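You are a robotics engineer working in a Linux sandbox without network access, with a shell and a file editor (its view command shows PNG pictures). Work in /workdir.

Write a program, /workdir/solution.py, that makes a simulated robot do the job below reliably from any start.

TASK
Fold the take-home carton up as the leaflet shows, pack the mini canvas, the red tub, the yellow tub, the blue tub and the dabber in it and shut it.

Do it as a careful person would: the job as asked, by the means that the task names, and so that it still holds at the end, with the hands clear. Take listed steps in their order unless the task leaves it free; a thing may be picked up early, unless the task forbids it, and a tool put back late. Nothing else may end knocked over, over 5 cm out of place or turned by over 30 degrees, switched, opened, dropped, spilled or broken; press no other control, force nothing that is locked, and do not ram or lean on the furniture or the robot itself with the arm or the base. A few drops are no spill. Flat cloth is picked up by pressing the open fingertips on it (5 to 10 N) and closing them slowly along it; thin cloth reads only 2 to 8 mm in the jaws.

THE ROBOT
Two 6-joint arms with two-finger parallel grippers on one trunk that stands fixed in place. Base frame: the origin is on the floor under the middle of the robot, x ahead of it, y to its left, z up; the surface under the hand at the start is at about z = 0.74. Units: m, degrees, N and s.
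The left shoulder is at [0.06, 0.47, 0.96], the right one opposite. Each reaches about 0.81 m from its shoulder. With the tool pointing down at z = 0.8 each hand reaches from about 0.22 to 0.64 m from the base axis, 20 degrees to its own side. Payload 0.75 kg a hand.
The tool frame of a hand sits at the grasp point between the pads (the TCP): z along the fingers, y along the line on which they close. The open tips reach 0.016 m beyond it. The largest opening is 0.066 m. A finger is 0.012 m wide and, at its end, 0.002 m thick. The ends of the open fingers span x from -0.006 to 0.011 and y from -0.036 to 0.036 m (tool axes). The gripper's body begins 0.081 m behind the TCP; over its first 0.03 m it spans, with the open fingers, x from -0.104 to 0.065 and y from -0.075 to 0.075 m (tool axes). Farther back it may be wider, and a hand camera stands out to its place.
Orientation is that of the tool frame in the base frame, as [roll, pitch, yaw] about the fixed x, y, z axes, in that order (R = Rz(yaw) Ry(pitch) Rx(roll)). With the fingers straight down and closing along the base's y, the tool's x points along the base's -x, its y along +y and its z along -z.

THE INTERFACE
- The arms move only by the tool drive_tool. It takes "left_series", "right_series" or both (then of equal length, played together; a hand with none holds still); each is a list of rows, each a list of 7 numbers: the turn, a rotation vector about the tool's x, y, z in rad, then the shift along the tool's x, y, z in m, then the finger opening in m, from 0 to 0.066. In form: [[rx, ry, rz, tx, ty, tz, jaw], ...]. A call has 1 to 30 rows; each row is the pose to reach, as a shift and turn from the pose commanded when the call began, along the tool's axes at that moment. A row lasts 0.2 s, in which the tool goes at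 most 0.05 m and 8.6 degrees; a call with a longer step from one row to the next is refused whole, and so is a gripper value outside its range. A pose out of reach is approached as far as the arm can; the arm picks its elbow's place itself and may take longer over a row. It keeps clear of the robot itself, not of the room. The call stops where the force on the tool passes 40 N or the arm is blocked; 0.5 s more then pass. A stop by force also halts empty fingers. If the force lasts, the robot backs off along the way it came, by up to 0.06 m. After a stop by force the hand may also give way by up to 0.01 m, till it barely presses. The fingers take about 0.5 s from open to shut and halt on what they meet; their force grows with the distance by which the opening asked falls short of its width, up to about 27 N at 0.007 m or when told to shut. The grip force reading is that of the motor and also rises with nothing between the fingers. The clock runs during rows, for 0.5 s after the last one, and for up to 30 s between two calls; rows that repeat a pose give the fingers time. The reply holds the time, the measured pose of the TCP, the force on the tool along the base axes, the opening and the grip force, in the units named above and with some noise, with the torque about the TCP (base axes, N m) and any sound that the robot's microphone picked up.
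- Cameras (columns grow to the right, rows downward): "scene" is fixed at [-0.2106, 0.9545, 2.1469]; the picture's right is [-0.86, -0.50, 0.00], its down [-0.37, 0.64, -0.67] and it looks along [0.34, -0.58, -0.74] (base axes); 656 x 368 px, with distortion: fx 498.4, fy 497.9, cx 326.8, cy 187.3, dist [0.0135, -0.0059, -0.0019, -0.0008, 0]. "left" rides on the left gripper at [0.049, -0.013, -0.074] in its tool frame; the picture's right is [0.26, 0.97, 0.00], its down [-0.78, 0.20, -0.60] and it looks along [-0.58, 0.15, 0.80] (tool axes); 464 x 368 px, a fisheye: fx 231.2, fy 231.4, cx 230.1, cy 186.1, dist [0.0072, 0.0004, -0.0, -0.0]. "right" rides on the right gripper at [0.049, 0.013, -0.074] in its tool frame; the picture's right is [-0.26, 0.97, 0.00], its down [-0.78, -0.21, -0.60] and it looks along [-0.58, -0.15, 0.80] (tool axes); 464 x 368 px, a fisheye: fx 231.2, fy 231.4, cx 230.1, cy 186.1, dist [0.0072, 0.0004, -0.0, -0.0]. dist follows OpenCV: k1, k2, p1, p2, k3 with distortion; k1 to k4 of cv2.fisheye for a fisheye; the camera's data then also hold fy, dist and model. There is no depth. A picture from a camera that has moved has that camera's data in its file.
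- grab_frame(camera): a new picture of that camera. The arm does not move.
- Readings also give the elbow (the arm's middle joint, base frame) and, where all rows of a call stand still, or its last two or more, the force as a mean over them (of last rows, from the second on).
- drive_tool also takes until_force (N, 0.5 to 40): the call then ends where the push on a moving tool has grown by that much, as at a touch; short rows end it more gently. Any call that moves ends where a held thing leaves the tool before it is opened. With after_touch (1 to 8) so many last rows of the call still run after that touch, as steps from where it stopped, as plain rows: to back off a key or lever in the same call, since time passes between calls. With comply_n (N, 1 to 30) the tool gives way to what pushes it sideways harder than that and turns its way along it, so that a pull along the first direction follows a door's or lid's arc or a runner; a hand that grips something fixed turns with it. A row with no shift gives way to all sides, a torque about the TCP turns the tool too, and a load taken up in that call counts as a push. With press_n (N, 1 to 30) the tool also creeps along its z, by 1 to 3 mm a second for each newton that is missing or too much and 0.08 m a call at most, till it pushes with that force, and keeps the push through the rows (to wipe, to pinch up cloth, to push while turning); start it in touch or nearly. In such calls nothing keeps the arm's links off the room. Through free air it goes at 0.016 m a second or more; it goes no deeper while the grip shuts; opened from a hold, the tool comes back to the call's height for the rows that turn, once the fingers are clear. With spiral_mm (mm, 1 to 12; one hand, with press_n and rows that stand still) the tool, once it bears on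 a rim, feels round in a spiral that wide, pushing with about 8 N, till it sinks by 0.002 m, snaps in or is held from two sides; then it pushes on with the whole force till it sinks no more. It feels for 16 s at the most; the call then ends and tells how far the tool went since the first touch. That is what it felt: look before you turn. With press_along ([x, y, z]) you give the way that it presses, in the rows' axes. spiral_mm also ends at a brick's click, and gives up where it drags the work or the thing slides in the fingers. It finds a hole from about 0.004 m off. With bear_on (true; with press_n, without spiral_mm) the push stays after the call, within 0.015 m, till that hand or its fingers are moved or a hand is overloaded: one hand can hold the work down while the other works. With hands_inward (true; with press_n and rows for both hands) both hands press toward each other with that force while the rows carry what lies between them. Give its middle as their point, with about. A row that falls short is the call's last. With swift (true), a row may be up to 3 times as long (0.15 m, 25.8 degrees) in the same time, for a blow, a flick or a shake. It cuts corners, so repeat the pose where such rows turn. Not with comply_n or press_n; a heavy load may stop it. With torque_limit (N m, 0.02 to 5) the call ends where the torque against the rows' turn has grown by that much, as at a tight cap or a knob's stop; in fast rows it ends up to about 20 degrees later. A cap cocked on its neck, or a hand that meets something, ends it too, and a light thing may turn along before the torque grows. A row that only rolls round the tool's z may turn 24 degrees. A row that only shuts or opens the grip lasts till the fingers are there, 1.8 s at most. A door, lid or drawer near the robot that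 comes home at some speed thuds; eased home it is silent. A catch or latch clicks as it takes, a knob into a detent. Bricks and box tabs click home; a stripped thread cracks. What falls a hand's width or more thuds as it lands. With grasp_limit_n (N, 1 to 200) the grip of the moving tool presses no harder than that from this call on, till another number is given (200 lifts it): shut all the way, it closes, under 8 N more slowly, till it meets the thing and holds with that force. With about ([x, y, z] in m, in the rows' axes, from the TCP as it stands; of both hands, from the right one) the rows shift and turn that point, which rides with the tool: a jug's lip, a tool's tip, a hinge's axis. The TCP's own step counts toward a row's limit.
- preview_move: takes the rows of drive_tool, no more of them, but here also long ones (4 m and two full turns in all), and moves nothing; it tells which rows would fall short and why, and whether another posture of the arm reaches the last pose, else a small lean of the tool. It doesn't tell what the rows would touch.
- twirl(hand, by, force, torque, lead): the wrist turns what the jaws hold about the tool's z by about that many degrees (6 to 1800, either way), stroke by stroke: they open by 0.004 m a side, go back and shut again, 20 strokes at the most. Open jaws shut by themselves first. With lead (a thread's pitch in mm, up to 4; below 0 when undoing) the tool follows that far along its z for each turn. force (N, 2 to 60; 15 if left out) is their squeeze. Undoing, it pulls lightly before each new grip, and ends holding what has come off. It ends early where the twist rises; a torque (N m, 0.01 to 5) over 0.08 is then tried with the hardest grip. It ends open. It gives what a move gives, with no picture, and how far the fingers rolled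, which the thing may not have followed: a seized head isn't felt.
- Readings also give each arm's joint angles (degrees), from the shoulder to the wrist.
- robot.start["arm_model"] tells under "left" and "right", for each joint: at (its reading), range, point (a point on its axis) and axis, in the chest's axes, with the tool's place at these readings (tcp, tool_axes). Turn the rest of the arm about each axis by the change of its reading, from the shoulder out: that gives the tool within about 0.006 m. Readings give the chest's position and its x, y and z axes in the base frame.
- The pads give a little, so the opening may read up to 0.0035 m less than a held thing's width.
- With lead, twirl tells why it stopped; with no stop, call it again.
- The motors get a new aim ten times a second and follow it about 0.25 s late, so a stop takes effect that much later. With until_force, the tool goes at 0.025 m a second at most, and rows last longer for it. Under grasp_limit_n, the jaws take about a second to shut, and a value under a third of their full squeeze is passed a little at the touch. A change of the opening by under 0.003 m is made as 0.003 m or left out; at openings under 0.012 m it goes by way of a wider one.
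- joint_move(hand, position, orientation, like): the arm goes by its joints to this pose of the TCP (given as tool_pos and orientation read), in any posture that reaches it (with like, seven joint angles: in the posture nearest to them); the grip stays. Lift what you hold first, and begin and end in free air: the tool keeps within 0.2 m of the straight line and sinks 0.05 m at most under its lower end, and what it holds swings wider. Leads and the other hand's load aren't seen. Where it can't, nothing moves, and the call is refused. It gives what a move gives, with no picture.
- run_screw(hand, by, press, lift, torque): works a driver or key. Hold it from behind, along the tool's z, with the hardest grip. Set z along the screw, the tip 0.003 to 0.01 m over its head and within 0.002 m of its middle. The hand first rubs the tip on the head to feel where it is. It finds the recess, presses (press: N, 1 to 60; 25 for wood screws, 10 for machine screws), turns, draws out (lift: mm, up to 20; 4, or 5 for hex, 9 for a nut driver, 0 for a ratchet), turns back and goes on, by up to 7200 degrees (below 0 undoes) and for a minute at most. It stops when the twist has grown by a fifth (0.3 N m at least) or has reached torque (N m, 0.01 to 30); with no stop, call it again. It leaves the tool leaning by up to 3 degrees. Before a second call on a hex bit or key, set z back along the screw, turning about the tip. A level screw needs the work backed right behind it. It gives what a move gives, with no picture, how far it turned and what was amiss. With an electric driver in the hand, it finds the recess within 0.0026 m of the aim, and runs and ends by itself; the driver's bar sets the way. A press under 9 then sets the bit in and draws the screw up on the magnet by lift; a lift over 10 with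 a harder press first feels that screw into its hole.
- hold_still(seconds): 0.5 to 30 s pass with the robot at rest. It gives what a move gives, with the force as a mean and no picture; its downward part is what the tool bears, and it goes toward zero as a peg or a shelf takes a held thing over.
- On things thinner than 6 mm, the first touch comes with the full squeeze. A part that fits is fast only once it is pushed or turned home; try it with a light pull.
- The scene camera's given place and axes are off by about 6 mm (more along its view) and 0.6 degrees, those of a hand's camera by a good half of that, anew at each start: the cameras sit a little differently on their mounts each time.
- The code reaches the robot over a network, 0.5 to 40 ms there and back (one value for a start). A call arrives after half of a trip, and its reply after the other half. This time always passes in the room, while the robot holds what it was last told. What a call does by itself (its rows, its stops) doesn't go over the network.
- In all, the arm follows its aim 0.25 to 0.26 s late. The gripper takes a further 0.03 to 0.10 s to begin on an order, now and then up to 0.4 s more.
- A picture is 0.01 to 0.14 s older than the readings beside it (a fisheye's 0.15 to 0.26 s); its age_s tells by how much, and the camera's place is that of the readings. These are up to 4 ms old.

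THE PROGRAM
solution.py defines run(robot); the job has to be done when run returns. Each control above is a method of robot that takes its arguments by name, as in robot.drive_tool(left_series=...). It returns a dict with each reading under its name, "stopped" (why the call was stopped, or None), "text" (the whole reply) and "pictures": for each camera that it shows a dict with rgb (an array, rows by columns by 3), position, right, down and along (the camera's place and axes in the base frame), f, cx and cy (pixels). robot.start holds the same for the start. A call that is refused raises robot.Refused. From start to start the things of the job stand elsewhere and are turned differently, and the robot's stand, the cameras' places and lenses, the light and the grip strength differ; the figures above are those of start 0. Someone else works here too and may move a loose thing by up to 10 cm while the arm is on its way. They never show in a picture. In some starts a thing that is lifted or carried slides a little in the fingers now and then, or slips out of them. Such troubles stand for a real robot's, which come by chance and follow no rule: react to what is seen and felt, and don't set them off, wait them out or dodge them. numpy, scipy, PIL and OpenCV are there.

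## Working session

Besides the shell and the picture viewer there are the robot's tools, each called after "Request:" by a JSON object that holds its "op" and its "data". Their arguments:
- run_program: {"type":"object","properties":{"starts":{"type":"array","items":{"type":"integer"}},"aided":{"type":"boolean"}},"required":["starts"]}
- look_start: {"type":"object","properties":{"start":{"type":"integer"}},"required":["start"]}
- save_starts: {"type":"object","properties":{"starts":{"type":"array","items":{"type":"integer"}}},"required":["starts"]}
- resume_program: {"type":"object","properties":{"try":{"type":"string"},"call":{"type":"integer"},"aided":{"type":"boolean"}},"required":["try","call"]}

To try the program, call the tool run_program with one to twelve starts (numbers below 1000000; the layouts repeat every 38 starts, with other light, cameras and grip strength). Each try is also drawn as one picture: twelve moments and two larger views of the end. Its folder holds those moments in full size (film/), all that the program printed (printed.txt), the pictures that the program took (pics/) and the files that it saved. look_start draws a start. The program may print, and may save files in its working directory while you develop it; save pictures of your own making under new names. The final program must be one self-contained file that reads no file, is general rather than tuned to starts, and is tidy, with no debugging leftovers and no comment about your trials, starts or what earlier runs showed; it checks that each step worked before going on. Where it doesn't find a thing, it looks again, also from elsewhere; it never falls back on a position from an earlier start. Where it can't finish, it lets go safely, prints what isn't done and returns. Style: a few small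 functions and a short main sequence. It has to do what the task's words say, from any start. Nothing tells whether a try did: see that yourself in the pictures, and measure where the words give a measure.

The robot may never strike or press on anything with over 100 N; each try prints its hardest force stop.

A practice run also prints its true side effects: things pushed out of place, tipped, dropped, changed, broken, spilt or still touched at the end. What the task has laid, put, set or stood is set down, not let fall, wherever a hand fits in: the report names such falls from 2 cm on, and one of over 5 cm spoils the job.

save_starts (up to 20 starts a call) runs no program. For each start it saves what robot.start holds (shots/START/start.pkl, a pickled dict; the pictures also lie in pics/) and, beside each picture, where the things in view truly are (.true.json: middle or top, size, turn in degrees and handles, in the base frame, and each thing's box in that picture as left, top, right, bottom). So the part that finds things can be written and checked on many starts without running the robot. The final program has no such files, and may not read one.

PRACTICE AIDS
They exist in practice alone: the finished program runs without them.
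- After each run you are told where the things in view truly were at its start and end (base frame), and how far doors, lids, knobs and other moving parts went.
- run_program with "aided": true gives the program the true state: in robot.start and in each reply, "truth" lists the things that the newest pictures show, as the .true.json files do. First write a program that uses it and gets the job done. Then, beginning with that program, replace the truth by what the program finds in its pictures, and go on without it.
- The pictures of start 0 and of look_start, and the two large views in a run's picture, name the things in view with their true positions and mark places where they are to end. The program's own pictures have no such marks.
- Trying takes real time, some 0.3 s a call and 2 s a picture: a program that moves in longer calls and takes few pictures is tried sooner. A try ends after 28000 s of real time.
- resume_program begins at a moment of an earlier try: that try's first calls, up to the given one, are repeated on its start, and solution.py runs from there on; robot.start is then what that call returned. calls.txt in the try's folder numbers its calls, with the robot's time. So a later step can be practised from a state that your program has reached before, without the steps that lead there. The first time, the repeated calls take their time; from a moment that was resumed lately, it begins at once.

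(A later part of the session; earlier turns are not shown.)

```bash
cd /workdir; cat dev/act11.py
```

```text
BULK = np.array([(0, y, -92, 23) for y in (-56, -28, 0, 28, 56)] + [(-76, 0, -120, 33), (-35, 0, -120, 33), (42, -10, -88, 24), (42, 10, -88, 24), (0, 0, -160, 36), (0, 0, -200, 40)]) / 1000
CREASE_MOMENT = 170.
PARK = {h: pose(aim(-Z, Y), [0.33, 0.33 * k, 0.93]) for h, k in (('left', 1), ('right', -1))}
STILL = np.zeros(3)
SPAN = dict(side=48.5, front=48.2, top=6.8, inner=44.6, back=48., lid=183.2, wing=40.6, flap=38.7)

def other(h): return HANDS[h == 'left']
def raised(T, mm): return pose(T[:3, :3], T[:3, 3] + Z * mm / 1000)
def rest_after(angle): return 0.6 * (angle - 14)
def moment(angle, rest=0.): return CREASE_MOMENT * np.clip((angle - rest) / (14 + max(rest, 0) / 1.5), 0, 1)
def way(angle): return np.exp(1j * np.radians(angle))

def reach_of(rig, name):
    """The length in mm and the slope of the line from a crease to the free edge that it carries."""
    angles = rig.belief.angles(); chain = ['front', 'top', 'inner']
    chain = chain[chain.index(name):] if name in chain else [name]
    end = sum(SPAN[n.rstrip('LR')] * np.exp(1j * np.radians(a)) for n, a in zip(chain, np.cumsum([angles[n] for n in chain])))
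    return abs(end), np.angle(end, deg=True)

def comfort(h, poses):
    """How many degrees the arm has left to its nearest limit on its way through these poses."""
    q = np.unwrap([solve(h, T)[0] for T in poses], period=360, axis=0).T
    return np.min([70 - q[1], (q[2] - 25) / 2, q[4] - 12, 126 - q[4], (175 - abs(q[3])) / 2, (175 - abs(q[5])) / 2])

def balls(h, T):
    """Spheres (centre, radius) that cover a gripper and its forearm."""
    elbow, wrist = chain(h, solve(h, T)[0])[1][2:4]
    return np.vstack([apply(T, BULK[:, :3]), np.linspace(elbow, wrist, 6)[:-1]]), np.r_[BULK[:, 3], [0.04] * 5]

def room(h, T, panels=(), beside=()):
    """The least distance in mm from an arm to the table, the robot's stand, the carton and the other arm."""
    c, r = balls(h, T); gaps = [c[:, 2] - TABLE_Z, np.hypot(np.clip(c[:, 0] - 0.175, 0, 1), np.clip(c[:, 2] - 0.825, 0, 1))]
    for F, (m, k) in zip(panels, itertools.cycle(HULLS)):
        p = apply(inv(F), c); gaps.append(np.hypot(np.clip((p[:, :2] @ m.T - k).max(1), 0, None), p[:, 2]))
    gaps += [(np.linalg.norm(c[:, None] - c2, axis=2) - r2).min(1) - 0.015 for c2, r2 in beside]
    return 1000 * (np.min(gaps, 0) - r).min()

class Stance:
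    """A hand astride a crease. Places are in mm: x outward from the crease, y along it, z up from the parent panel."""
    yaw = 0.
    def __init__(s, rig, hand, name, along, lean, tilt, side):
        s.rig, s.hand, s.name, s.along, s.lean, s.tilt, s.side = rig, hand, name, along, lean, tilt, side
    def locate(s, panels=None):
        parent, point, axis, _ = PANELS[s.name]; out = np.cross(Z, axis)
        F = (s.rig.belief.frames() if panels is None else panels)[NAMES.index(parent)]
        s.frame = F @ pose(np.column_stack([out, np.cross(Z, out), Z]), point + abs(axis) * s.along / 1000 + Z * CARD / 2)
        return s
    def axes(s, tilt=0.): return rot(Z, -np.clip(s.lean, -s.yaw, s.yaw)) @ rot(Y, -s.tilt - tilt) @ rot(X, s.lean) @ aim(-Z, s.side * X)
    def row(s, finger, x, z, gap, tilt=0., push=STILL, y=0., jaw=None):
        """Puts the inner (-1) or outer (1) fingertip at a place; tilt leans the wrist inward."""
        R = s.axes(tilt); corner = TIP + [-0.0049 * np.clip(R[2, 0] * 12, -1, 1), finger * s.side * gap / 2000, 0]
        return s.frame @ pose(R, np.array([x, y, z]) / 1000 - R @ corner), max(0, gap if jaw is None else jaw) / 1000, s.frame[:3, :3] @ push
    def bulge(s, finger, toward, depth, tilt=0.):
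        """How far the finger's last stretch stands out from its tip in a direction."""
        R = s.axes(tilt); foot = 3.7 - 4.9 * np.clip(R[2, 0] * 12, -1, 1)
        hull = [(x - foot, finger * s.side * y, -d) for d in (0, depth) for x in (-1.2 - .346 * d, 8.6 + .209 * d) for y in (.092 * d, 2.2 + .406 * d)]
        return (hull @ R.T @ toward).max()
    def look(s, tag=''):
        s.rig.see(s.hand, tag); s.locate(); return reach_of(s.rig, s.name)[1]
    def approach(s, row, height=40):
        s.rig.travel({s.hand: raised(row[0], height)}, {s.hand: row[1]})
    def enter(s, row):
        s.rig.drive({s.hand: [row]}); s.rig.settle({s.hand: row[0]}, 0.002, 1)

def some(rows, n=6): return [rows[k][0] for k in np.unique(np.linspace(0, len(rows) - 1, n).round().astype(int))]

def choose(rig, name, path, hand, alongs, tilts=(0,), leans=(-30, -18, -8, 8, 18, 30), beside=(), cost=0.12, later=None):
    """The stance in which this path leaves the arm the most play; earlier tilts and places are preferred."""
    panels = rig.belief.frames(); best = -np.inf, None; beside = [balls(other(hand), T) for T in beside]
    hurdles = [rig.belief.carton() @ F for F in fold({**rig.belief.angles(), **(later or {})}).values()]
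    for along, tilt, lean, side in itertools.product(alongs, tilts, leans, (1, -1)):
        stance = Stance(rig, hand, name, along, lean, tilt, side).locate(panels); poses = some(path(stance))
        price = cost * abs(lean) + min(2, 20 * cost) * tilts.index(tilt) + abs(along - alongs[0]) / 20 + abs(solve(hand, poses[0])[0] - rig.arm[hand].q).max() / 100
        play = comfort(hand, poses); score = min(15, play, 4 * play - 9) - price
        if score > best[0]: score = min(score, *(room(hand, T, hurdles, beside) / 2 - price for T in poses))
        if score > best[0]: best = score, stance
    best[1].score = best[0]
    st = best[1]; print(f' stance {name} {st.hand} along {st.along} lean {st.lean} tilt {st.tilt} side {st.side} score {best[0]:.1f} comfort {comfort(hand, some(path(st))):.0f} room {min(room(hand, T, hurdles, beside) for T in some(path(st))):.0f}', *([[round(room(hand, T, *k)) for T in some(path(st))] for k in ((), (hurdles,), ((), beside))] + [solve(hand, T)[0].round().astype(int).tolist() for T in some(path(st), 2)] if best[0] < 0 else [])) #dev
    return best[1]

def rim(length, angle):
    """The outer corner of a flap's free edge."""
    return np.array([length * cosd(angle) + 1.4 * sind(angle), length * sind(angle) - 1.4 - 1.4 * cosd(angle)])

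def pair(rig, name, path, hand, alongs, hold, hold_tilts=(0, 15, -15, 30, -30, 42, -42), later=None, **ranges):
    """Stances for the working hand and for the one that holds the carton down; hold is a crease, places along it and a distance inside it."""
    inside = hold[2] if callable(hold[2]) else lambda st: hold[2]
    spot = lambda st: [st.row(1, -inside(st), 0, 0)]
    holding = lambda beside: choose(rig, hold[0], spot, other(hand), hold[1], hold_tilts, (-42, -30, -15, 0, 15, 30, 42), beside, 0.03, later)
    holder = holding(())
    for _ in range(2):
        worker = choose(rig, name, path, hand, alongs, beside=some(spot(holder)), **ranges); holder = holding(some(path(worker)))
        if worker.score > 5: break
    if OPT.get('score'): raise Scored(worker.score, holder.score) #dev
    return worker, Holder(holder, inside(holder))
class Scored(Exception): pass #dev

def bear(rig, rows, reading):
    """Presses the way that these rows push till each arm's force reading is about that."""
    force = {h: max(2, np.linalg.norm(rig.arm[h].push)) for h in rows}
    for _ in range(4):
        more = {h: np.clip(0.6 * (reading - np.linalg.norm(rig.arm[h].force)), -3, min(7, 22 - force[h])) for h in rows}
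        if max(map(abs, more.values())) < 1.5: break
        force = {h: force[h] + more[h] for h in rows}
        rig.drive({h: [(*row[:2], force[h] * unit(row[2]))] for h, row in rows.items()})
    print('  bears', *[f'{force[h]:.1f} reads {rig.arm[h].force.round(0)}' for h in rows]) #dev
    return force

class Holder:
    """One hand's fingertips, pressing the carton down on the table."""
    def __init__(s, stance, inside):
        s.stance, s.rig, s.hand, s.inside = stance, stance.rig, stance.hand, inside
        s.stance.approach(s.row(), 70); s.stance.look('hold')
        s.rig.drive({s.hand: [s.row(35), s.row(8), s.row(0, 4)]}, grasp_limit_n=200)
        s.force = bear(s.rig, {s.hand: s.row(0, 1)}, 27)[s.hand]
    def row(s, height=0., force=0., push=STILL): return s.stance.row(1, -s.inside, height, 0)[:2] + (-force * Z - 0.55 * push * [1, 1, 0],)
    def lift(s): s.rig.drive({s.hand: [s.row(0, 2), s.row(10), s.row(70)]})
    def work(s, rows, every=99, tag='', **options):
        """Drives the other hand under load, a few rows at a time, and braces the carton against it."""
        hand = other(s.hand); arm = s.rig.arm[hand]
        every = min(every, OPT.get('every', 99)) #dev
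        for k in range(0, len(rows), every):
            if k and np.linalg.norm(arm.force) < 22: arm.catch_up(0.7, 3)
            s.rig.drive({hand: rows[k:k + every], s.hand: [s.row(0, s.force, r[2]) for r in rows[k:k + every]]}, **options)
            if OPT.get('log'): s.rig.snap(hand); s.rig.state(tag, hand, s.hand) #dev
        arm.trim[:] = 0

def steps(start, end, size): return np.linspace(start, end, int(abs(end - start) / size) + 2)

def moved(move, row, push=STILL): return move @ row[0], row[1], move[:3, :3] @ row[2] + push

def slide(rig, target):
    """Puts a fingertip into each of the flat blank's two notches and takes it over the table between them."""
    def row(st, across, height, squeeze=0., press=0.):
        return st.row(0, np.interp(across, [104, 121], [55, 63]), height, 0, y=-st.end * (across - 121), push=np.array([0, st.end * squeeze, -press]))
    move = target @ inv(rig.belief.carton()); st, beside = {}, ()
    for hand, end in (('left', 1), ('right', -1)):
        path = lambda s: [moved(m, s.row(0, 60, 0, 0)) for m in (np.eye(4), move)]
        st[hand] = choose(rig, 'back', path, hand, [121 * end], (0, -12 * end, -24 * end, -34 * end), (-30, -15, 0, 15, 30), beside, 0.08)
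        st[hand].end, beside = end, some(path(st[hand]))
    if OPT.get('score'): raise Scored(*[s.score for s in st.values()]) #dev
    rig.travel({h: row(s, 121, 50)[0] for h, s in st.items()}, dict.fromkeys(HANDS, 0))
    for s in st.values(): s.look('slide')
    move = target @ inv(rig.belief.carton())
    rig.drive({h: [row(s, 121, 10)] for h, s in st.items()}, grasp_limit_n=200); rig.settle({h: row(s, 121, 10)[0] for h, s in st.items()}, 0.003, 1)
    rig.drive({h: [row(s, 121, -2.8, 0, 1), row(s, 112, -2.8, 1, 2), row(s, 104, -2.8, 2, 2)] for h, s in st.items()})
    drag = {h: unit((move @ rig.wanted(h) - rig.wanted(h))[:3, 3]) for h in st}
    rig.drive({h: [moved(move, row(s, 104, -2.8, 2, 2), drag[h])] for h, s in st.items()}, step=0.012, turn=2.5)
    if SIM: rig.snap('left'); rig.state('moved', 'left'); rig.state('moved', 'right') #dev
    rig.drive({h: [moved(move, row(s, *at)) for at in ((108, -1), (116, 4), (116, 50))] for h, s in st.items()})
    st['left'].look('slid')
    rig.state(f'slid to {target[:2, 3]}', 'left') #dev

def grip_row(st, radius, angle, gap=0., clear=0.):
    p = (radius + clear) * way(angle); return st.row(0, p.real, p.imag - 1.4, gap, angle - 90)

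def carry(rig, target):
    """Takes the carton by a standing wall and draws it over the table."""
    def path(st):
        angle = rig.belief.angles()[st.name]; move = target @ inv(rig.belief.carton()); held = grip_row(st, 26, angle)
        lifted = lambda m: moved(pose(np.eye(3), 0.003 * Z) @ m, held)
        return [grip_row(st, 26, angle, 30)], [held] * 2, [lifted(np.eye(4)), lifted(move), moved(move, held)], [moved(move, grip_row(st, 26, angle, 30, c)) for c in (0, 50)]
    walls = [n for n in ('sideL', 'sideR') if rig.belief.angles()[n] > 55]
    st = max((choose(rig, n, lambda s: sum(path(s), []), h, [along], cost=0.05) for n in walls for h, along in (('right', 20), ('left', 45))), key=lambda s: s.score)
    if OPT.get('score'): raise Scored(st.score) #dev
    st.approach(path(st)[0][0]); st.look('carry'); first, grip, over, off = path(st); st.enter(first[0])
    rig.drive({st.hand: grip}, grasp_limit_n=16); rig.drive({st.hand: over}, step=0.015, turn=3); rig.drive({st.hand: off}); st.look('carried')
    rig.state(f'carried to {target[:2, 3]}', st.hand) #dev

def swung(rig, name, row, angle, share=1., held=None):
    """A row carried round a crease that lies on the table; the hand turns about its fingertip by a share of the angle."""
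    C = rig.belief.carton(); point, axis = apply(C, PANELS[name][1]), C[:3, :3] @ PANELS[name][2]; held = apply(row[0], TIP) if held is None else held
    turn, part = rot(axis, angle), rot(axis, angle * share)
    return pose(part @ row[0][:3, :3], point + turn @ (held - point) + part @ (row[0][:3, 3] - held)), row[1], turn @ row[2]

def scoop_row(st, length, start, angle, inward=0., down=0., back=0., lift=0.):
    """The outer finger's pad against a flap's cut edge, the tip a little below it."""
    overlap = max(min(13, rim(length, max(0, start))[1] + 2.8), np.interp(angle, [42, 72], [0, 13])); x, z = rim(length, max(0, angle))
    return st.row(1, x + back + overlap * np.tan(np.radians(max(-12, angle - 90))), z - overlap + lift, 62, push=np.array([-inward, 0, -down]))

def tip_up(rig, name, edge, hand, alongs, hold, top=36, share=.5, force=5.):
    """Holds a flap flat and lifts the blank's opposite edge by friction, which starts that flap's crease."""
    length, start = reach_of(rig, edge); arm = rig.arm[hand]
    def arc(st, angles, push):
        row = scoop_row(st, length, start, start, push)
        return [swung(rig, name, row, -a, share, apply(row[0], TIP + [0, st.side * 0.031, 0])) for a in angles]
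    st, holder = pair(rig, edge, lambda s: arc(s, (0, top / 2, top), 0), hand, alongs, hold, tilts=(-7,), leans=(-16, -8, 0, 8, 16), cost=0.8)
    at = lambda *a, **k: scoop_row(st, length, start, start, *a, **k)
    st.approach(at(back=5, lift=5)); start = st.look('tip')
    st.enter(at(back=6, lift=5)); start = st.look('low'); st.enter(at(back=5, lift=4))
    holder.work([at(0, 1, 4), at(0, 2, -1), at(force + 1, 2), at(force + 1, 2)]); push = force + 1
    msg = f'TIP {name} lean {st.lean} F{force} sh{share} g{arm.grip}' #dev
    for angles in np.array_split(np.r_[0, .5, 1, 2, np.arange(4, top + 1, 4)], 3):
        push += np.clip(0.8 * (force - arm.grip), -2, 2.5); holder.work(arc(st, angles, push))
        rig.snap(hand); msg += f" [{angles[-1]:.0f}: {rig.truth[name]['now']} g{arm.grip}]" #dev
        if arm.grip < 1: break
    else: holder.work(arc(st, np.linspace(top - 6, 8, 4), .7 * push))
    holder.work([(raised(rig.wanted(hand), 3 if k else 0) + pose(np.zeros((3, 3)), st.frame[:3, 0] * 0.012) - np.diag([0, 0, 0, 1]), arm.jaw, STILL) for k in (0, 1)])
    holder.lift(); rig.drive({hand: [at(back=8, lift=45)]}); st.look('tipped')
    print(msg, '->', rig.truth[name]['now'], rig.truth['carton']['centre'], rig.truth['carton']['yaw']) #dev

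def rock(rig, name, handle, hand, alongs, hold, top=38, share=1.):
    """Holds a panel flat and tips the rest of the carton up by a standing flap, which starts that panel's crease."""
    def path(st):
        angle = rig.belief.angles()[handle]; held = grip_row(st, 24, angle)
< truncated lines 206-218 >
... at = lambda *a, **k: scoop_row(st, length, start, *a, **k)
    st.approach(at(start, back=5, lift=5)); start = st.look('scoop')
    for attempt in range(3):
        if start > 38: break
        push = np.interp(start, [2, 20], [8.5, 5]); down = 1.5 * (start < 12)
        st.enter(at(start, back=6, lift=4))
        holder.work([at(start, 0, down, 4), at(start, 0, down, -1), at(start, push, down), at(start, push, down)])
        g0 = arm.grip #dev
        holder.work([at(start + a, push) for a in (2, 5, 9, 13, 17, 22)]); g1 = arm.grip
        if arm.grip > 0.8:
            holder.work([at(a, np.interp(a, [22, 45, 70], [push, .7 * push, 3.5])) for a in steps(start + 28, 100, 7)], 6)
            holder.work([st.row(1, 12, length, 62), st.row(1, 25, length + 14, 62), st.row(1, length + 8, length + 10, 62)])
        else: holder.work([at(start + 30, 0, 0, 4), at(start + 20, 0, 0, 14, 3)])
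        before, start = start, st.look('scooped')
        t = rig.truth['carton']; print(f'SCOOP {st.name} lean {st.lean} F{push:.0f} g{g0} {g1} {before:.1f} -> {start:.1f}', t['centre'][:2], t['yaw']) #dev
    holder.lift()

def lay_path(st, length, start, top):
    """The back of the shut fingers bears on a flap's edge and presses it right over."""
    def at(angle, load=1., back=0., lift=0.):
        tilt = np.clip((angle - 80) / 2, max(st.tilt, -12), 18); face = max(angle, 112 + tilt); overlap = np.interp(angle, [90, 130], [17, 9])
        p = (length - 1.4j) * way(angle) - overlap * way(face) + 2.2 * sind(face)
        force = load * moment(angle, start) / length / cosd(face - angle) * np.interp(angle, [125, 135], [1, 1.25])
        return st.row(-1, p.real + back, p.imag - 1.4 + lift, 0, tilt - st.tilt, force * np.array([-sind(face), 0, cosd(face)]))
    return [at(start, 0, 9, 22), at(start, 0, 8)], [at(a) for a in steps(start, top, 11)] + [at(top)], [at(130, .4), at(95, 0), at(85, 0, 6, 35)]

def lay(rig, name, hand, alongs, top, hold):
    """Folds a raised flap right over, so that it springs back to about upright; a side takes both hands for the last of it."""
    length, start = reach_of(rig, name); both = name.startswith('side')
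    st, holder = pair(rig, name, lambda s: lay_path(s, length, 50, top)[1], hand, alongs, hold, tilts=(-10, 0))
    st.approach(lay_path(st, length, start, top)[0][0], 5); first, over, back = lay_path(st, length, st.look('lay'), top); st.enter(first[1])
    holder.work(over, 4, 'lay')
    if both:
        st.look('over'); holder.stance.locate(); slant = np.array([-.3, 0, -1]); on = lambda z: holder.stance.row(1, -38, z, 0, push=slant)
        rig.state('over', hand) #dev
        holder.work([lay_path(st, length, start, a)[1][-1] for a in (148, 155)])
        down = {hand: st.row(-1, -36, 14, 0, 18 - st.tilt, slant)}
        bear(rig, down, 32); rig.snap(hand); rig.state('one', hand) #dev
        rig.drive({holder.hand: [holder.row(0, 2), holder.row(15), holder.row(38), on(38), on(24)]})
        down[holder.hand] = on(12)
        for reading in (27, 33):
            bear(rig, down, reading); rig.snap(hand); rig.state('two', hand) #dev
        rig.drive({holder.hand: [on(14), on(45), holder.row(45), holder.row(8), holder.row(0, holder.force)], hand: [(*down[hand][:2], 7 * down[hand][2])] * 5})
    holder.work(back); st.look('laid')
    rig.state('laid', st.hand) #dev
    holder.lift()

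def ear_path(st, end, wall, start, tight, height=21):
    """The inner finger walks an ear round its crease, then the jaws press it flat on the side wall."""
    up, out, on = np.array([cosd(wall), 0, sind(wall)]), np.array([sind(wall), 0, -cosd(wall)]), end * Y
    def at(angle, load=1., gap=None, lift=0.):
        radius = np.interp(angle, [0, 70, 130], [47, 39, 37]); face = cosd(angle) * out + sind(angle) * on
        p = (height + lift) * up + radius * (cosd(angle) * on - sind(angle) * out) + face * (1.4 + st.bulge(-1, -face, 44 - height))
        force = -load * 0.3 * moment(angle, start) / radius * (face if angle < 95 else on * 1.3)
        return st.row(-1, p[0], p[2] - 1.4, gap or np.clip(4 - p @ out + np.interp(angle, [70, 110], [15, 0]), 12, 66), push=force, y=p[1])
    p = height * up - 5 * out; gap = 7 if tight else 16.5; shut = st.row(-1, p[0] + 7 - gap, p[2] - 1.4, gap, y=-31 * end, jaw=0 if tight else gap)
    around = [at(a) for a in np.linspace(start, 135, int((135 - start) / 13) + 2)]
    return [at(start - 14, 0)] + around, [shut, shut], [at(135, .7), at(110, .3), at(80, 0), at(75, 0, lift=40)]

def fold_ear(rig, name, hand):
    side = 'side' + name[-1]; along = 93.3 * (1 if name[0] == 'b' else -1); end = np.sign(along) * (1 if name[-1] == 'R' else -1)
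    path = lambda s: ear_path(s, end, rig.belief.angles()[side], rig.belief.angles()[name], name[0] == 'b')
    prop = lambda s: 1.4 + s.bulge(1, X, 46 / cosd(s.lean)) - 47 * cosd(84)
    st, holder = pair(rig, side, lambda s: sum(path(s)[:2], []), hand, [along], (side, [-k * along for k in (.6, .4, .8)], prop), (0, -15, 12), tilts=(-15, -8, 0), leans=(-42, -30, -18, -8, 8, 18, 30, 42))
    st.approach(path(st)[0][0]); st.look('ear'); around, pinch, back = path(st); st.enter(around[0])
    holder.work(around[1:], 6, name); holder.work(pinch, tag='pinch', grasp_limit_n=16)
    for _ in range(3):
        if rig.arm[hand].gap > pinch[0][1] + 0.002 and rig.arm[hand].grip < 12: holder.work(pinch, tag='pinch')
    holder.work(back, tag='back'); st.look('eared')
    rig.state('eared', st.hand) #dev
    holder.lift()

def lip_point(name, wall, lip, short, off=0.):
    """A place short of the inner wall's or the lid's end, as outward + i upward from the wall's foot."""
    top, length = (SPAN['top'], SPAN['inner']) if name == 'front' else (0, SPAN['lid'])
    return SPAN[name] * way(wall) + top * way(wall + lip / 2) + (length - short - 1j * off) * way(wall + lip)

def front_angles(rig):
    angles = rig.belief.angles(); return angles['front'], angles['top'] + angles['inner']


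def lip_row(st, wall, lip, overlap, tilt, gap, inward, down, back=0.):
    """The inner fingertip on the outside of the inner wall; the outer one by gap behind the front wall, or beside it."""
    face = 112 + tilt; edge = lip_point(st.name, wall, lip, 0, 1.4)
    slope = max(wall + lip, face); p = edge - min(overlap, (edge.imag - 2) / max(sind(slope), 0.01)) * way(slope) + back
    gap = 0 if gap < 0 else np.clip(gap + (1.4 + (p * way(-wall)).imag) / sind(wall - tilt), 0, 64)
    return st.row(-1, p.real, p.imag - 1.4, gap, tilt, np.array([-inward, 0, -down]))

#        wall, lip, overlap, tilt, gap, inward, down
ROLL = [(30, 12, 16, -38, -1, 0, 0), (44, 26, 16, -38, -1, 1, 0), (54, 42, 16, -42, -1, 1.5, 0), (60, 60, 16, -48, -1, 2, 1), (62, 72, 15, -50, 8, 2, 1),
        (72, 64, 14, -52, 0, 3, 1), (82, 56, 13, -54, 0, 3, 1), (89, 52, 13, -54, 0, 3, 1), (90, 65, 16, -46, 0, 2, 3), (89, 80, 19, -38, 0, 0, 4), (88, 92, 24, -30, 0, 0, 5),
        (89, 108, 25, -18, 0, 0, 7), (90, 125, 17, -6, 0, 1, 6)]
def roll_path(st, wall, lip):
    """The inner finger turns the lip over, the outer one stands the wall up, and the inner one rolls the lip down inside and hooks its edge."""
    if lip < 60:
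        rows = [lip_row(st, *r) for r in [(wall, lip, 16, -38, -1, 0, 0, back) for back in (10, 0)] + [r for r in ROLL if r[0] + r[1] > min(wall + lip + 10, 125)]]
    else:
        behind = [(27 - 5j) * way(wall) + 40 * way(45), (27 - 5j) * way(wall)] + [(27 - 1.4j) * way(w) for w in (68, 80, 90)]
        rows = [st.row(1, p.real, p.imag, 66, -45, -push * X) for p, push in zip(behind, (0, 0, 3, 5, 6.5))] + [lip_row(st, 90, lip + more, 34, -48, 0, 6, down) for more, down in ((-14, 0), (5, 7))]
        rows += [lip_row(st, *r) for r in ROLL[-2:]]
    return rows + [st.row(-1, -29.6, z, 31, push=np.array([-1, 0, -down]), jaw=30) for z, down in ((20, 6), (10, 6), (1, 4), (0, 3))]

def roll_front(rig, hand):
    arm = rig.arm[hand]; path = lambda s: roll_path(s, *front_angles(rig))
    st, holder = pair(rig, 'front', path, hand, [0], ('front', [0, -20, 20, -40, 40], 150), leans=(-18, -8, 0, 8))
    st.approach(path(st)[0]); st.look('front')
    over = path(st); st.enter(over[0]); astride = lambda z, gap, down=0, jaw=None: st.row(0, -3.4, z, gap, push=-down * Z, jaw=jaw)
    holder.work(over[1:], 2, 'over')
    squeeze = lambda jaw: holder.work([st.row(1, 1.4, 0, max(9.6, arm.gap * 1000 - 3), push=-2 * Z, jaw=jaw)] * 2, tag=f'jaw {jaw:.1f}', grasp_limit_n=200)
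    holder.work([st.row(1, 1.4, 0, jaw, push=-2 * Z) for jaw in (25, 20, 16)], tag='pinch')
    while arm.gap > 0.0091 and arm.jaw > 0.002: squeeze(arm.jaw * 1000 - 3.1)
    tight = min(8.6, arm.gap * 1000)
    for more in OPT.get('wig', (0.4, -2.8, 0.4)): squeeze(tight + more)
    holder.work([astride(0, 14, 2), astride(0, 24, 2), astride(4, 24), astride(50, 30), astride(80, 40)], tag='up'); st.look('up')
    if sum(front_angles(rig)) > 255:
        st.enter(astride(58, 0)); holder.work([astride(49, 0, 4)], tag='touch'); bear(rig, {hand: astride(48, 0, 1)}, 30)
        rig.snap(hand); rig.state('pressed', st.hand) #dev
        holder.work([astride(50, 0), astride(85, 0)], tag='back'); st.look('rolled')
    rig.state('rolled', st.hand) #dev
    holder.lift()

def lift_lid(rig, top=62):
    """Takes the near wing and lifts the lid by it, so that it stays off the table."""
    def path(st):
        angle = rig.belief.angles()['wingL']; held = grip_row(st, 20, angle)
        arc = lambda *angles: [swung(rig, 'back', held, a, .6) for a in angles]
        return [grip_row(st, 20, angle, 30)], [held] * 2, arc(*np.linspace(5, top, 9), top * .7, top * .4), [swung(rig, 'back', grip_row(st, 20, angle, 30, c), top * .4, .6) for c in (0, 0, 50)]
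    st, holder = pair(rig, 'wingL', lambda s: sum(path(s), []), 'left', [190], ('sideL', [-30, -10], 91), later=dict(back=90, lid=45), leans=(-25, -15, 15, 25))
    st.approach(path(st)[0][0]); st.look('lid'); first, grip, up, off = path(st); st.enter(first[0])
    holder.work(grip, grasp_limit_n=10, tag='grip'); holder.work(up, 99, 'lid'); holder.work(off); st.look('lifted')
    rig.state('lifted', st.hand) #dev
    return holder

RAISE = [(30, 20, 22, -45, -1, .5, 0), (55, 12, 22, -45, -1, .5, 0), (72, 10, 30, -48, -1, .5, 0), (78, 10, 100, -50, -1, .5, 0)]
UPRIGHT = [(78, 5, 160, -55, -1, 1, 0), (78, 0, 197, -55, -1, 2, 0), (90, 0, 197, -55, -1, 4, 0)]
SHUT = [(88, 12, 100, -50, -1, 1.5, 0), (88, 28, 100, -48, -1, 1.5, .5), (88, 42, 110, -45, -1, 1.2, 1.3), (88, 55, 128, -34, 8, 1.2, 2.3), (89, 64, 133, -26, 3, .8, 2.9), (89, 70, 134, -21, 1, .8, 3.1)]
def lid_angles(rig): return [rig.belief.angles()[n] for n in ('back', 'lid')]

def lid_path(st, rest):
    """The shut fingers get under the lid's end, raise it, and slide down its outside."""
    wall, lid = lid_angles(st.rig)
    return [lip_row(st, *r) for r in [(wall, lid, 22, -45, -1, 0, 0, back) for back in (18, 0)] + [r for r in RAISE + rest if r[0] + r[1] > wall + lid + 8]]

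def raise_back(rig, holder):
    st = choose(rig, 'back', lambda s: lid_path(s, UPRIGHT), 'left', [0], leans=(-30, -18, -8, 0, 8, 18, 30), beside=[holder.row()[0]], later=dict(back=90, lid=90))
    rig.travel({st.hand: raised(lid_path(st, [])[0][0], 50)}, {st.hand: 0}); st.look('back'); rows = lid_path(st, UPRIGHT); st.enter(rows[0])
    holder.work(rows[1:], 3, 'raise'); holder.work([rows[-3], st.row(-1, 130, 70, 0, -55), st.row(-1, 230, 140, 0, -45), st.row(-1, 230, 200, 0, -35)]); st.look('raised')
    rig.state('raised', st.hand) #dev
    holder.lift()

def tuck_row(st, lift, angle, rest):
    """The shut fingertips on the outside of the lid's flap, with the lid lifted by that angle."""
    p = SPAN['lid'] * way(lift) - 193 + 46.6j + (28 + 3.5j) * way(lift - angle)
    return st.row(1, p.real, p.imag, 0, -48, np.array([-0.85 * moment(angle, rest) / 29, 0, -1.0 * (angle > rest)]))

def shut(rig):
    stop = lambda s, x=1.4, z=38, push=0: s.row(1, x, z, 0, -45, push * -X)
    front = choose(rig, 'front', lambda s: [stop(s), tuck_row(s, 15, 60, 60), s.row(1, -25, 52, 0, -30)], 'right', [0], leans=(-18, -8, 0, 8, 18))
    st = choose(rig, 'back', lambda s: lid_path(s, SHUT), 'left', [0], leans=(-30, -18, -8, 0, 8, 18, 30), later=dict(back=90, lid=90))
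    front.approach(stop(front, 8)); front.look('stop'); front.enter(stop(front, 6)); front.enter(stop(front, 2.5))
    rig.travel({st.hand: raised(lid_path(st, [])[0][0], 50)}, {st.hand: 0})
    st.look('back'); rows = lid_path(st, SHUT); st.enter(rows[0]); rest = rig.belief.angles()['flap']
    for k in range(1, len(rows), 2):
        rig.drive({st.hand: rows[k:k + 2], front.hand: [stop(front, 2, push=.5)] * len(rows[k:k + 2])}); rig.arm[st.hand].catch_up(.4, 1)
        rig.see('right', 'shut'); rig.state('shut', 'left', 'right') #dev
    lid = 70; on_lid = lambda lid, inward=.5, down=3.2: lip_row(st, 89, lid, 134, -20, 0, inward, down)
    for _ in range(3):
        short = 161 - sum(lid_angles(rig))
        if short < 2: break
        lid += min(short, 7); rig.drive({st.hand: [on_lid(lid)]}); rig.see('right', 'lower')
        rig.state('lower', 'left', 'right') #dev
    mark(rig, 'over') #dev
    front.locate(); st.locate(); lift = 180 - sum(lid_angles(rig)); first = tuck_row(front, lift, rest - 18, rest)
    rig.drive({front.hand: [stop(front, 30), stop(front, 34, 70), first]}); rig.settle({front.hand: first[0]}, .002, 1)
    rig.see('right', 'first'); rig.state('first', 'right', 'left') #dev
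    def behind(row, off):
        return lip_row(st, 89, lid - 13 * off, 134, -20 - 14 * off, 0, np.linalg.norm(row[2][:2]) + .5, 3.2 * max(0, 1 - 2 * off))
    angles = steps(rest, 112, 10); rows = [tuck_row(front, np.interp(a, [rest, 95], [lift, 18]), a, rest) for a in angles]
    rig.drive({front.hand: rows, st.hand: [behind(r, np.clip((a - rest - 5) / 25, 0, 1)) for r, a in zip(rows, angles)]})
    rig.see('right', 'tuck'); rig.state('tuck', 'right', 'left') #dev
    rows = [tuck_row(front, e, 94 + e, rest) for e in (16, 14, 12, 10, 9)]
    rig.drive({front.hand: rows, st.hand: [behind(r, 1) for r in rows]})
    rig.see('right', 'tuck'); rig.state('tuck', 'right', 'left') #dev
    last = on_lid(lid + 10, 1, 5)
    rig.drive({front.hand: [rows[-1]] * 2, st.hand: [on_lid(lid + 4, 4, 2), on_lid(lid + 10, 4, 5)]})
    for a in ([stop(front, -6, 53, 2), stop(front, 12, 68)], [front.row(1, 10, 100, 0, -35), front.row(1, -22, 95, 0, -30)], [front.row(1, -22, 49, 0, -30, -4 * Z)], [front.row(1, -22, 48, 0, -30, -10 * Z)]):
        rig.drive({front.hand: a, st.hand: [last] * len(a)})
        rig.snap('right'); rig.state('press', 'right', 'left') #dev
    mark(rig, 'pressed') #dev
    rig.robot.hold_still(seconds=OPT.get('dwell', 3))
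    rig.drive({st.hand: [st.row(1, 8, 60, 56, -20), st.row(1, 40, 120, 56, -20)]})
    rig.snap('left'); rig.state('left off', 'left') #dev
    rig.drive({front.hand: [front.row(1, -22, 52, 0, -30), front.row(1, -20, 65, 0, -30), front.row(1, 30, 110, 0, -30)]})
    rig.snap('right'); rig.state('right off', 'right') #dev
```

```bash
cd /workdir; cat dev/j1.py dev/lab1.py dev/k1.py; cat sim/go.py sim/batch.py sim/feas.py sim/states.py
```

```text
def retreat(rig):
    """Lets go and lifts both hands after a step has gone wrong."""
    for _ in range(3):
        try:
            jaw = {h: max(a.jaw, 0.025 * (a.gap > 0.0015)) for h, a in rig.arm.items()}
            for a in rig.arm.values(): a.restart()
            return rig.drive({h: [(raised(rig.tool(h), mm), jaw[h], STILL) for mm in (0, 0, 15, max(15, 1000 * (0.87 - rig.tool(h)[2, 3])))] for h in HANDS})
        except Upset: pass

def place(g, spot, tol=.02):
    for _ in range(2):
        C = g.belief.carton()
        if np.hypot(*(C[:2, 3] - spot)) < tol and abs(C[1, 0]) < .12: break
        (carry if max(g.belief.angles()[n] for n in ('sideL', 'sideR')) > 55 else slide)(g, pose(np.eye(3), [*spot, TABLE_Z])); g.aid(); mark(g, 'placed')

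#                hand, along, (holder's along, inside), top
FLAPS = dict(sideR=('right', [-60, -40], ([40, 20, 60, 0], 91), 148), sideL=('right', [-40, -60, -20], ([40, 20, 60, 0], 91), 148),
             wingR=('left', [255, 270, 235], ([180, 200, 160], 100), 168), wingL=('left', [255, 270, 235], ([180, 200, 160], 100), 168),
             flap=('left', [0, -30, 30], ([0, -20, 20], 145), 168))

def start_flap(g, name):
    f, sh = g.pick((4.5, 6.5), (.2, .7))
    if name == 'sideR': tip_up(g, name, 'sideL', 'right', [-30, -50, -10], (name, [75, 55], -16), 37, sh, f)
    if name == 'sideL': rock(g, name, 'sideR', 'right', [-55, -35], (name, [75, 55], -16))
    if name == 'wingL': tip_up(g, name, 'wingR', 'left', [270, 250, 290], (name, [185, 200], -14), 37, sh, f)
    if name == 'wingR': rock(g, name, 'wingL', 'left', [275, 255], (name, [185, 200], -14))
    if name == 'flap': rock(g, name, 'wingL', 'right', [210, 230], (name, [0, 20, -20], -18), 35, 0)

def stand(g, name, tried):
    hand, alongs, hold, top = FLAPS[name]; angle = g.belief.angles()[name]
    if angle < 2.5 and tried % 4 < 3: start_flap(g, name)
    elif angle < 38: scoop(g, name, hand, alongs, (name, hold[0], hold[1] + 12))
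    else: lay(g, name, hand, alongs, top, (name, *hold))

def main(g):
    A = lambda n: g.belief.angles()[n]
    def do(tag, done, op, at, tries=3, tol=.025):
        for k in range(tries):
            if done() or tag in g.done: break
            try: place(g, at, tol); op(k)
            except Upset as why: print('UPSET', tag, why); retreat(g); g.snap('right'); g.aid(); g.snap('left')
            g.aid(); mark(g, tag)
        assert done() or tag in g.done, tag
        g.done.add(tag); print('DONE', tag, g.last['clock'])
        if OPT.get('upto') == tag: raise KeyboardInterrupt
    TRAY, LID, SHUT = (.40, -.09), (.385, -.17), (.385, -.08)
    try:
        if not hasattr(g, 'done'): 
            g.done = set()
            for x, y, z in ((.28, .2, 1.02), (.32, .40, .98)):
                g.swing({h: pose(aim(-Z, Y), [x, y * k, z]) for h, k in (('left', 1), ('right', -1))}); time.sleep(.3)
                for c in HANDS if SIM else (*HANDS, 'scene'): g.snap(c, 'survey')
            g.swing(PARK)
        if A('inner') < 75:
            for n in ('sideR', 'sideL'): do(n, lambda: A(n) > 80, lambda k: stand(g, n, k), TRAY, 8, .018)
            for n in ('fearR', 'fearL', 'bearR', 'bearL'): do(n, lambda: A(n) > 65, lambda k: fold_ear(g, n, 'right' if n[0] == 'f' else 'left'), TRAY)
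            do('lip', lambda: A('front') > 6, lambda k: rock(g, 'front', 'sideL', 'left', [45, 20], ('front', [0, 20, -20], -22), 38, .4), TRAY)
            OPT['log'] = 1
            do('front', lambda: A('inner') > 75 and A('top') > 78, lambda k: roll_front(g, 'right'), (.41, -.10), 3, .03)
        OPT['log'] = OPT.get('wl', 0)
        for n in ('wingL', 'wingR', 'flap'): do(n, lambda: A(n) > 76, lambda k: stand(g, n, k), LID, 8)
        OPT['log'] = 1
        do('back', lambda: A('back') > 30, lambda k: raise_back(g, lift_lid(g)), SHUT, 2)
        shut(g); mark(g, 'shut')
        g.robot.hold_still(seconds=3); g.swing(PARK); SIM or g.snap('scene'); g.snap('left'); g.snap('right'); g.state('end', 'left')
    except KeyboardInterrupt: pass
import builtins, pickle
np.set_printoptions(suppress=True,linewidth=200)
SIM=globals().get('SIM')
if not SIM:
    _LOG=open('log.txt','w')
    def print(*a): builtins.print(*a,file=_LOG); _LOG.flush()
NICE={'left side':'sideL','right side':'sideR','left front ear':'fearL','right front ear':'fearR','left back ear':'bearL','right back ear':'bearR','front wall':'front','wall top':'top','inner wall':'inner','back wall':'back','lid':'lid','lid flap':'flap','left lid wing':'wingL','right lid wing':'wingR'}
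class Lab(Rig):
    def __init__(s,robot):
        s.truth={}; s.log=[]; s.moves=[]; s.fresh=set(); super().__init__(robot); s.note(robot.start)
        t=s.truth['carton']; s.belief=Belief(pose(rot(Z,t['yaw']),[*t['centre'][:2],TABLE_Z])); s.aid()
    def note(s,r):
        if r.get('truth'): s.fresh=set()
        for t in r.get('truth') or []:
            n=t['name'].replace('take-home ','').replace('carton ',''); n=NICE.get(n,n); s.truth[n]=t; s.fresh.add(n)
    def take(s,r):
        super().take(r); s.note(r)
        extra=[l for l in r['text'].split('\n') if l and not l.startswith(('left_','right_','clock','chest','stops so far','left joints','right joints'))]
        if extra or r['stopped']:
            m=' '.join(extra or [r['stopped']]).replace(', approached as far as the arm can','').replace('(the readings are from after the stop)','').replace('the commanded pose is now the measured one','')[:150]; key=''.join(c for c in m if c.isalpha())
            if key!=s.__dict__.get('moan'): print('   !!',s.robot.n,m)
            s.moan=key
    def aid(s,sd=1.):
        """Takes the carton's place and angles from the truth."""
        B=s.belief
        if 'carton' in s.fresh:
            t=s.truth['carton']; B.C0=pose(rot(Z,t['yaw']),[*t['centre'][:2],TABLE_Z]); k=np.radians(t['tilt']+.15)
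            for i,d in enumerate([k,k,.006,.0005,.0005,k*.08]): B.reset(i,0,d)
        for n in HINGES:
            if n in s.fresh: B.expect(n,s.truth[n]['now'],sd)
    def see(s,h,tag='',aid=True):
        if aid and not SIM: s.note(s.robot.grab_frame(camera=h)) if False else None
        if aid: s.aid()
        before=pickle.dumps(s.belief); pic,share,found=s.look(h); a=s.arm[h]
        if aid and found>.5: pass
        if not SIM: s.log.append(dict(tag=tag,cam=h,pic=pic,read=a.read,q=a.q,mount=s.mount[h],truth={n:s.truth[n] for n in s.fresh},belief=before,n=s.robot.n)); pickle.dump(s.log.pop(),open('log.pkl','ab'))
        J=Belief.arm_jacobian(h,a.q); e=J@s.belief.x[Belief.ARM[h]]
        msg=f' see {h} {tag} {found:.2f} err {np.degrees(e[:3]).round(1)} {(e[3:]*1000).round(1)}'
        if SIM: msg+=f' off by {((apply(inv(s.belief.carton())@s.tool(h),TIP)-apply(inv(SIM.body("base"))@SIM.body(h),TIP))*1000).round(1)}'
        print(msg)
    def pick(s,*opts):
        s.rng=s.__dict__.get('rng') or np.random.default_rng(int(s.mount['left'][0,3]*1e7)); return [o[s.rng.integers(len(o))] for o in opts]
    def snap(s,cam,tag=''):
        r=s.robot.grab_frame(camera=cam); s.note(r)
        if not SIM: s.log.append(dict(tag=tag,cam=cam,pic=r['pictures'][cam],truth={n:s.truth[n] for n in s.fresh},n=s.robot.n,**(dict(read=s.arm[cam].read,q=s.arm[cam].q,mount=s.mount[cam]) if cam in HANDS else {}))); pickle.dump(s.log.pop(),open('log.pkl','ab'))
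    def state(s,tag,*hands,view=None):
        t=s.truth['carton']; C=pose(rot(Z,t['yaw']),[*t['centre'][:2],TABLE_Z]); out=f"#{s.robot.n} {tag} t={s.last['clock']:.1f}"
        said=s.__dict__.setdefault('said',{})
        for h in hands:
            a=s.arm[h]
            if h!=hands[0]: out+=f' | hold {np.linalg.norm(a.force):.0f}'; continue
            out+=f" | {h[0]} {(apply(inv(C)@s.tool(h),TIP)*1000).round(0)} e{(C[:3,:3].T@(a.read-a.goal)[:3,3]*1000).round(0)} F{(C[:3,:3].T@a.force).round(0)} gap {a.gap*1000:.1f}/{a.grip:.0f}"
        out+=' | '+' '.join(f"{n}={s.truth[n]['now']:.0f}" for n in HINGES if n in s.fresh and abs(s.truth[n]['now']-said.get(n,0))>1.6)+f" | {t['centre']} {t['yaw']} {t['tilt']}"
        said.update({n:s.truth[n]['now'] for n in HINGES if n in s.fresh and abs(s.truth[n]['now']-said.get(n,0))>1.6})
        print(out.replace('. ',' ').replace('.]',']').replace('  ',' ').replace('[ ','['))
        if SIM:
            print('      ',' '.join(w for w in SIM.touch().split() if not (len(hands)>1 and w.startswith(hands[1][0]+':') and ('>base' in w or '>lid' in w))),*[f'q{h[0]}{s.arm[h].q.round(0).astype(int).tolist()}' for h in hands if abs(s.arm[h].q[4])<15 or s.arm[h].q[1]>64 or abs(s.arm[h].q[[3,5]]).max()>165],SIM.hits or ''); SIM.hits={}
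            if view is not False and not OPT.get('noview'): SIM.view(**{**VIEW,**OPT.get('view',{}),**(view or {})},tag=tag)
VIEW=dict(az=-100,el=15,width=.45)
class Counted:
    """Counts calls and keeps the rig's state before each, for resuming."""
    def __init__(s,robot,n=0): s._r=robot; s.n=n; s.start=robot.start; s.Refused=robot.Refused; s.rig=None; s.states={}
    def keep(s):
        if s.rig: s.states[s.n]=pickle.dumps(_plain(s.rig))
    def save(s): pickle.dump(s.states,open('states.pkl','wb'))
    def __getattr__(s,name):
        def call(**kw):
            s.n+=1; return getattr(s._r,name)(**kw)
        return call
def _plain(g):
    d={k:v for k,v in g.__dict__.items() if k not in('robot','log','arm','belief','last')}
    d['last']={k:v for k,v in g.last.items() if k!='pictures'}; d['arm']={h:a.__dict__ for h,a in g.arm.items()}
    d['belief']={k:v for k,v in g.belief.__dict__.items() if k not in('debug','fit')}
    return d
Belief.__reduce__=lambda s:(dict,([(k,v) for k,v in s.__dict__.items() if k not in('debug','fit')],))
def _revive(cls,d): o=cls.__new__(cls); o.__dict__.update(d); return o
def mark(g,tag):
    g.robot.keep(); print(f'== mark {g.robot.n} {tag}')
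    if not SIM: g.robot.save()
def run(robot):
    st=globals().get('RESUME'); r=Counted(robot,st[0] if st else 0)
    if st and st[1]:
        d=pickle.loads(st[1]); g=_revive(Lab,d); g.arm={h:_revive(Arm,a) for h,a in d['arm'].items()}; g.belief=_revive(Belief,d['belief']); g.robot=r; g.log=[]
    elif st:
        g=Lab.__new__(Lab); g.truth={}; g.log=[]; g.fresh=set(); g.robot=r; g.arm={h:Arm(h,robot.start) for h in HANDS}; g.last=robot.start; g.mount={h:np.array(m) for h,m in st[2].items()}
        g.note(r.grab_frame(camera='scene')); g.belief=Belief(np.eye(4)); g.aid()
    else: g=Lab(r)
    r.rig=g
    try: main(g)
    except Exception:
        import traceback; print(traceback.format_exc())
    mark(g,'end'); return g
def main(g):
    OPT['log'] = 1
    if not hasattr(g, 'done'): g.swing(PARK)
    for n in ('bearR', 'bearL'):
        if g.belief.angles()[n] < 87: fold_ear(g, n, 'left'); g.aid(); mark(g, n)
    if g.belief.angles()['back'] < 30: raise_back(g, lift_lid(g)); g.aid(); mark(g, 'back')
    shut(g); mark(g, 'shut')
    g.robot.hold_still(seconds=3); g.swing(PARK); SIM or g.snap('scene'); g.snap('left'); g.snap('right'); g.state('end', 'left')
"""python3 sim/go.py file.py ['kw=..'] : runs main() of dev/file in the local model"""
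import sys,time as _t; sys.path.insert(0,'/workdir/sim')
from sim import *
from states import *
PARTS=('geo1','cam0','model0','kin0','track0','rig2')
def load(files,**kw):
    ns={}; fold=kw.pop('fold',None); opts=kw.pop('opts',{})
    s=Sim(**kw)
    if fold: s.setfold(fold); s.wait(.1)
    s.start=s.reply(None); s.start['pictures']={h:s.picture(h) for h in HANDS}; ns['SIM']=s; ns['OPT']=opts
    for f in [*PARTS,'lab1',*files]:
        fn='/workdir/dev/'+f.replace('.py','')+'.py'; exec(compile(open(fn).read(),fn,'exec'),ns)
    class T:
        sleep=staticmethod(s.wait)
    ns['time']=T
    return s,ns
if __name__=='__main__':
    kw=eval('dict(%s)'%(sys.argv[2] if len(sys.argv)>2 else '')); cols=kw.pop('cols',4); t=_t.time()
    s,ns=load(sys.argv[1].split(','),**kw); ns['run'](s)
    if s.frames: s.sheet(cols)
    print('wall',round(_t.time()-t,1),'peak',round(s.peak))
"""python3 sim/batch.py files 'base kw' 'var1' 'var2' ... ; prints lines matching GREP for each"""
import sys,io,os,re,contextlib,time; sys.path.insert(0,'/workdir/sim')
os.environ['OMP_NUM_THREADS']=os.environ['OPENBLAS_NUM_THREADS']='1'
from multiprocessing import Pool
from go import *
import cv2; cv2.setNumThreads(1)
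def one(a):
    k,var=a; kw={**eval('dict(%s)'%sys.argv[2]),**eval('dict(%s)'%var)}; kw.pop('cols',0); out=io.StringIO()
    opts=dict(kw.pop('opts',{}),**kw.pop('o',{}),noview=1)
    with contextlib.redirect_stdout(out):
        s,ns=load(sys.argv[1].split(','),opts=opts,**kw); ns['run'](s)
    open(f'/workdir/scratch/batch{k}.txt','w').write(out.getvalue())
    C=s.body('base'); pat=os.environ.get('GREP','^[A-Z]{3}|Error|!!')
    lines=[l[:int(os.environ.get('W',150))] for l in out.getvalue().split('\n') if re.search(pat,l)]
    return f'--{k} {var}: t={s.d.time:.0f} at {C[:2,3].round(3)} {np.degrees(np.arctan2(C[1,0],C[0,0])):.0f} peak {s.peak:.0f} '+' '.join(f'{n}={a:.0f}' for n,a in s.ang().items() if abs(a)>1.5)+''.join('\n   '+l for l in lines)
if __name__=='__main__':
    with Pool(2) as p:
        for r in p.imap(one,list(enumerate(sys.argv[3:]))): print(r,flush=True)
"""python3 sim/feas.py files 'state' 'op expr' [xs] [ys]: stance scores over carton places"""
import sys,io,os,contextlib; sys.path.insert(0,'/workdir/sim')
os.environ['OMP_NUM_THREADS']=os.environ['OPENBLAS_NUM_THREADS']='1'
from multiprocessing import Pool
from go import *
XS=eval(os.environ.get('XS','(.35,.38,.41,.44,.47)')); YS=eval(os.environ.get('YS','(-.2,-.16,-.12,-.08,-.04)'))
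YAW=float(os.environ.get('YAW',0))
def one(a):
    st,op=a.split(';'); st=eval(st)
    with contextlib.redirect_stdout(io.StringIO()):
        s,ns=load(sys.argv[1].split(','),opts=dict(score=1)); g=ns['Lab'](ns['Counted'](s)); ns['g']=g; out=[]
        for x in XS:
            row=[]
            for y in YS:
                B=g.belief=ns['Belief'](pose(rot([0,0,1],YAW),[x,y,.74]))
                for n,v in st.items(): B.expect(n,v,1)
                try: eval(op,ns)
                except ns['Scored'] as e: row.append(f'{max(-99,min(e.args)):3.0f}'+'wh'[int(np.argmin(e.args))])
            out.append(f'  x {x:.2f}  '+' '.join(row))
    return a+'\n'+'\n'.join(out)
if __name__=='__main__':
    print('y',YS)
    with Pool(2) as p:
        R=[r.split('\n') for r in p.imap(one,sys.argv[2:])]
    for k in range(0,len(R),4):
        for i,rows in enumerate(zip(*R[k:k+4])): print(' |'.join((r.split(';')[1][:43] if i==0 else r).ljust(43) for r in rows))
EARS=dict(sideL=75,sideR=75,fearL=98,fearR=98,bearL=98,bearR=98)
EARS2=dict(sideL=66,sideR=66,fearL=85,fearR=85,bearL=85,bearR=85)
def E(S,e=85,**k): return dict(sideL=S,sideR=S,fearL=e,fearR=e,bearL=e,bearR=e,**k)
def TRAY(**k): return dict(sideL=89,sideR=89,fearL=89,fearR=89,bearL=89,bearR=89,front=90,top=90,inner=90,**k)
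def PRE(**k): return dict(sideL=88,sideR=89,fearL=85,fearR=86,bearL=85,bearR=85,front=14,**k)
def CAM(S=94,e=-40,**k): return dict(sideL=S,sideR=S,fearL=e,fearR=e,bearL=e,bearR=e,**k)
```

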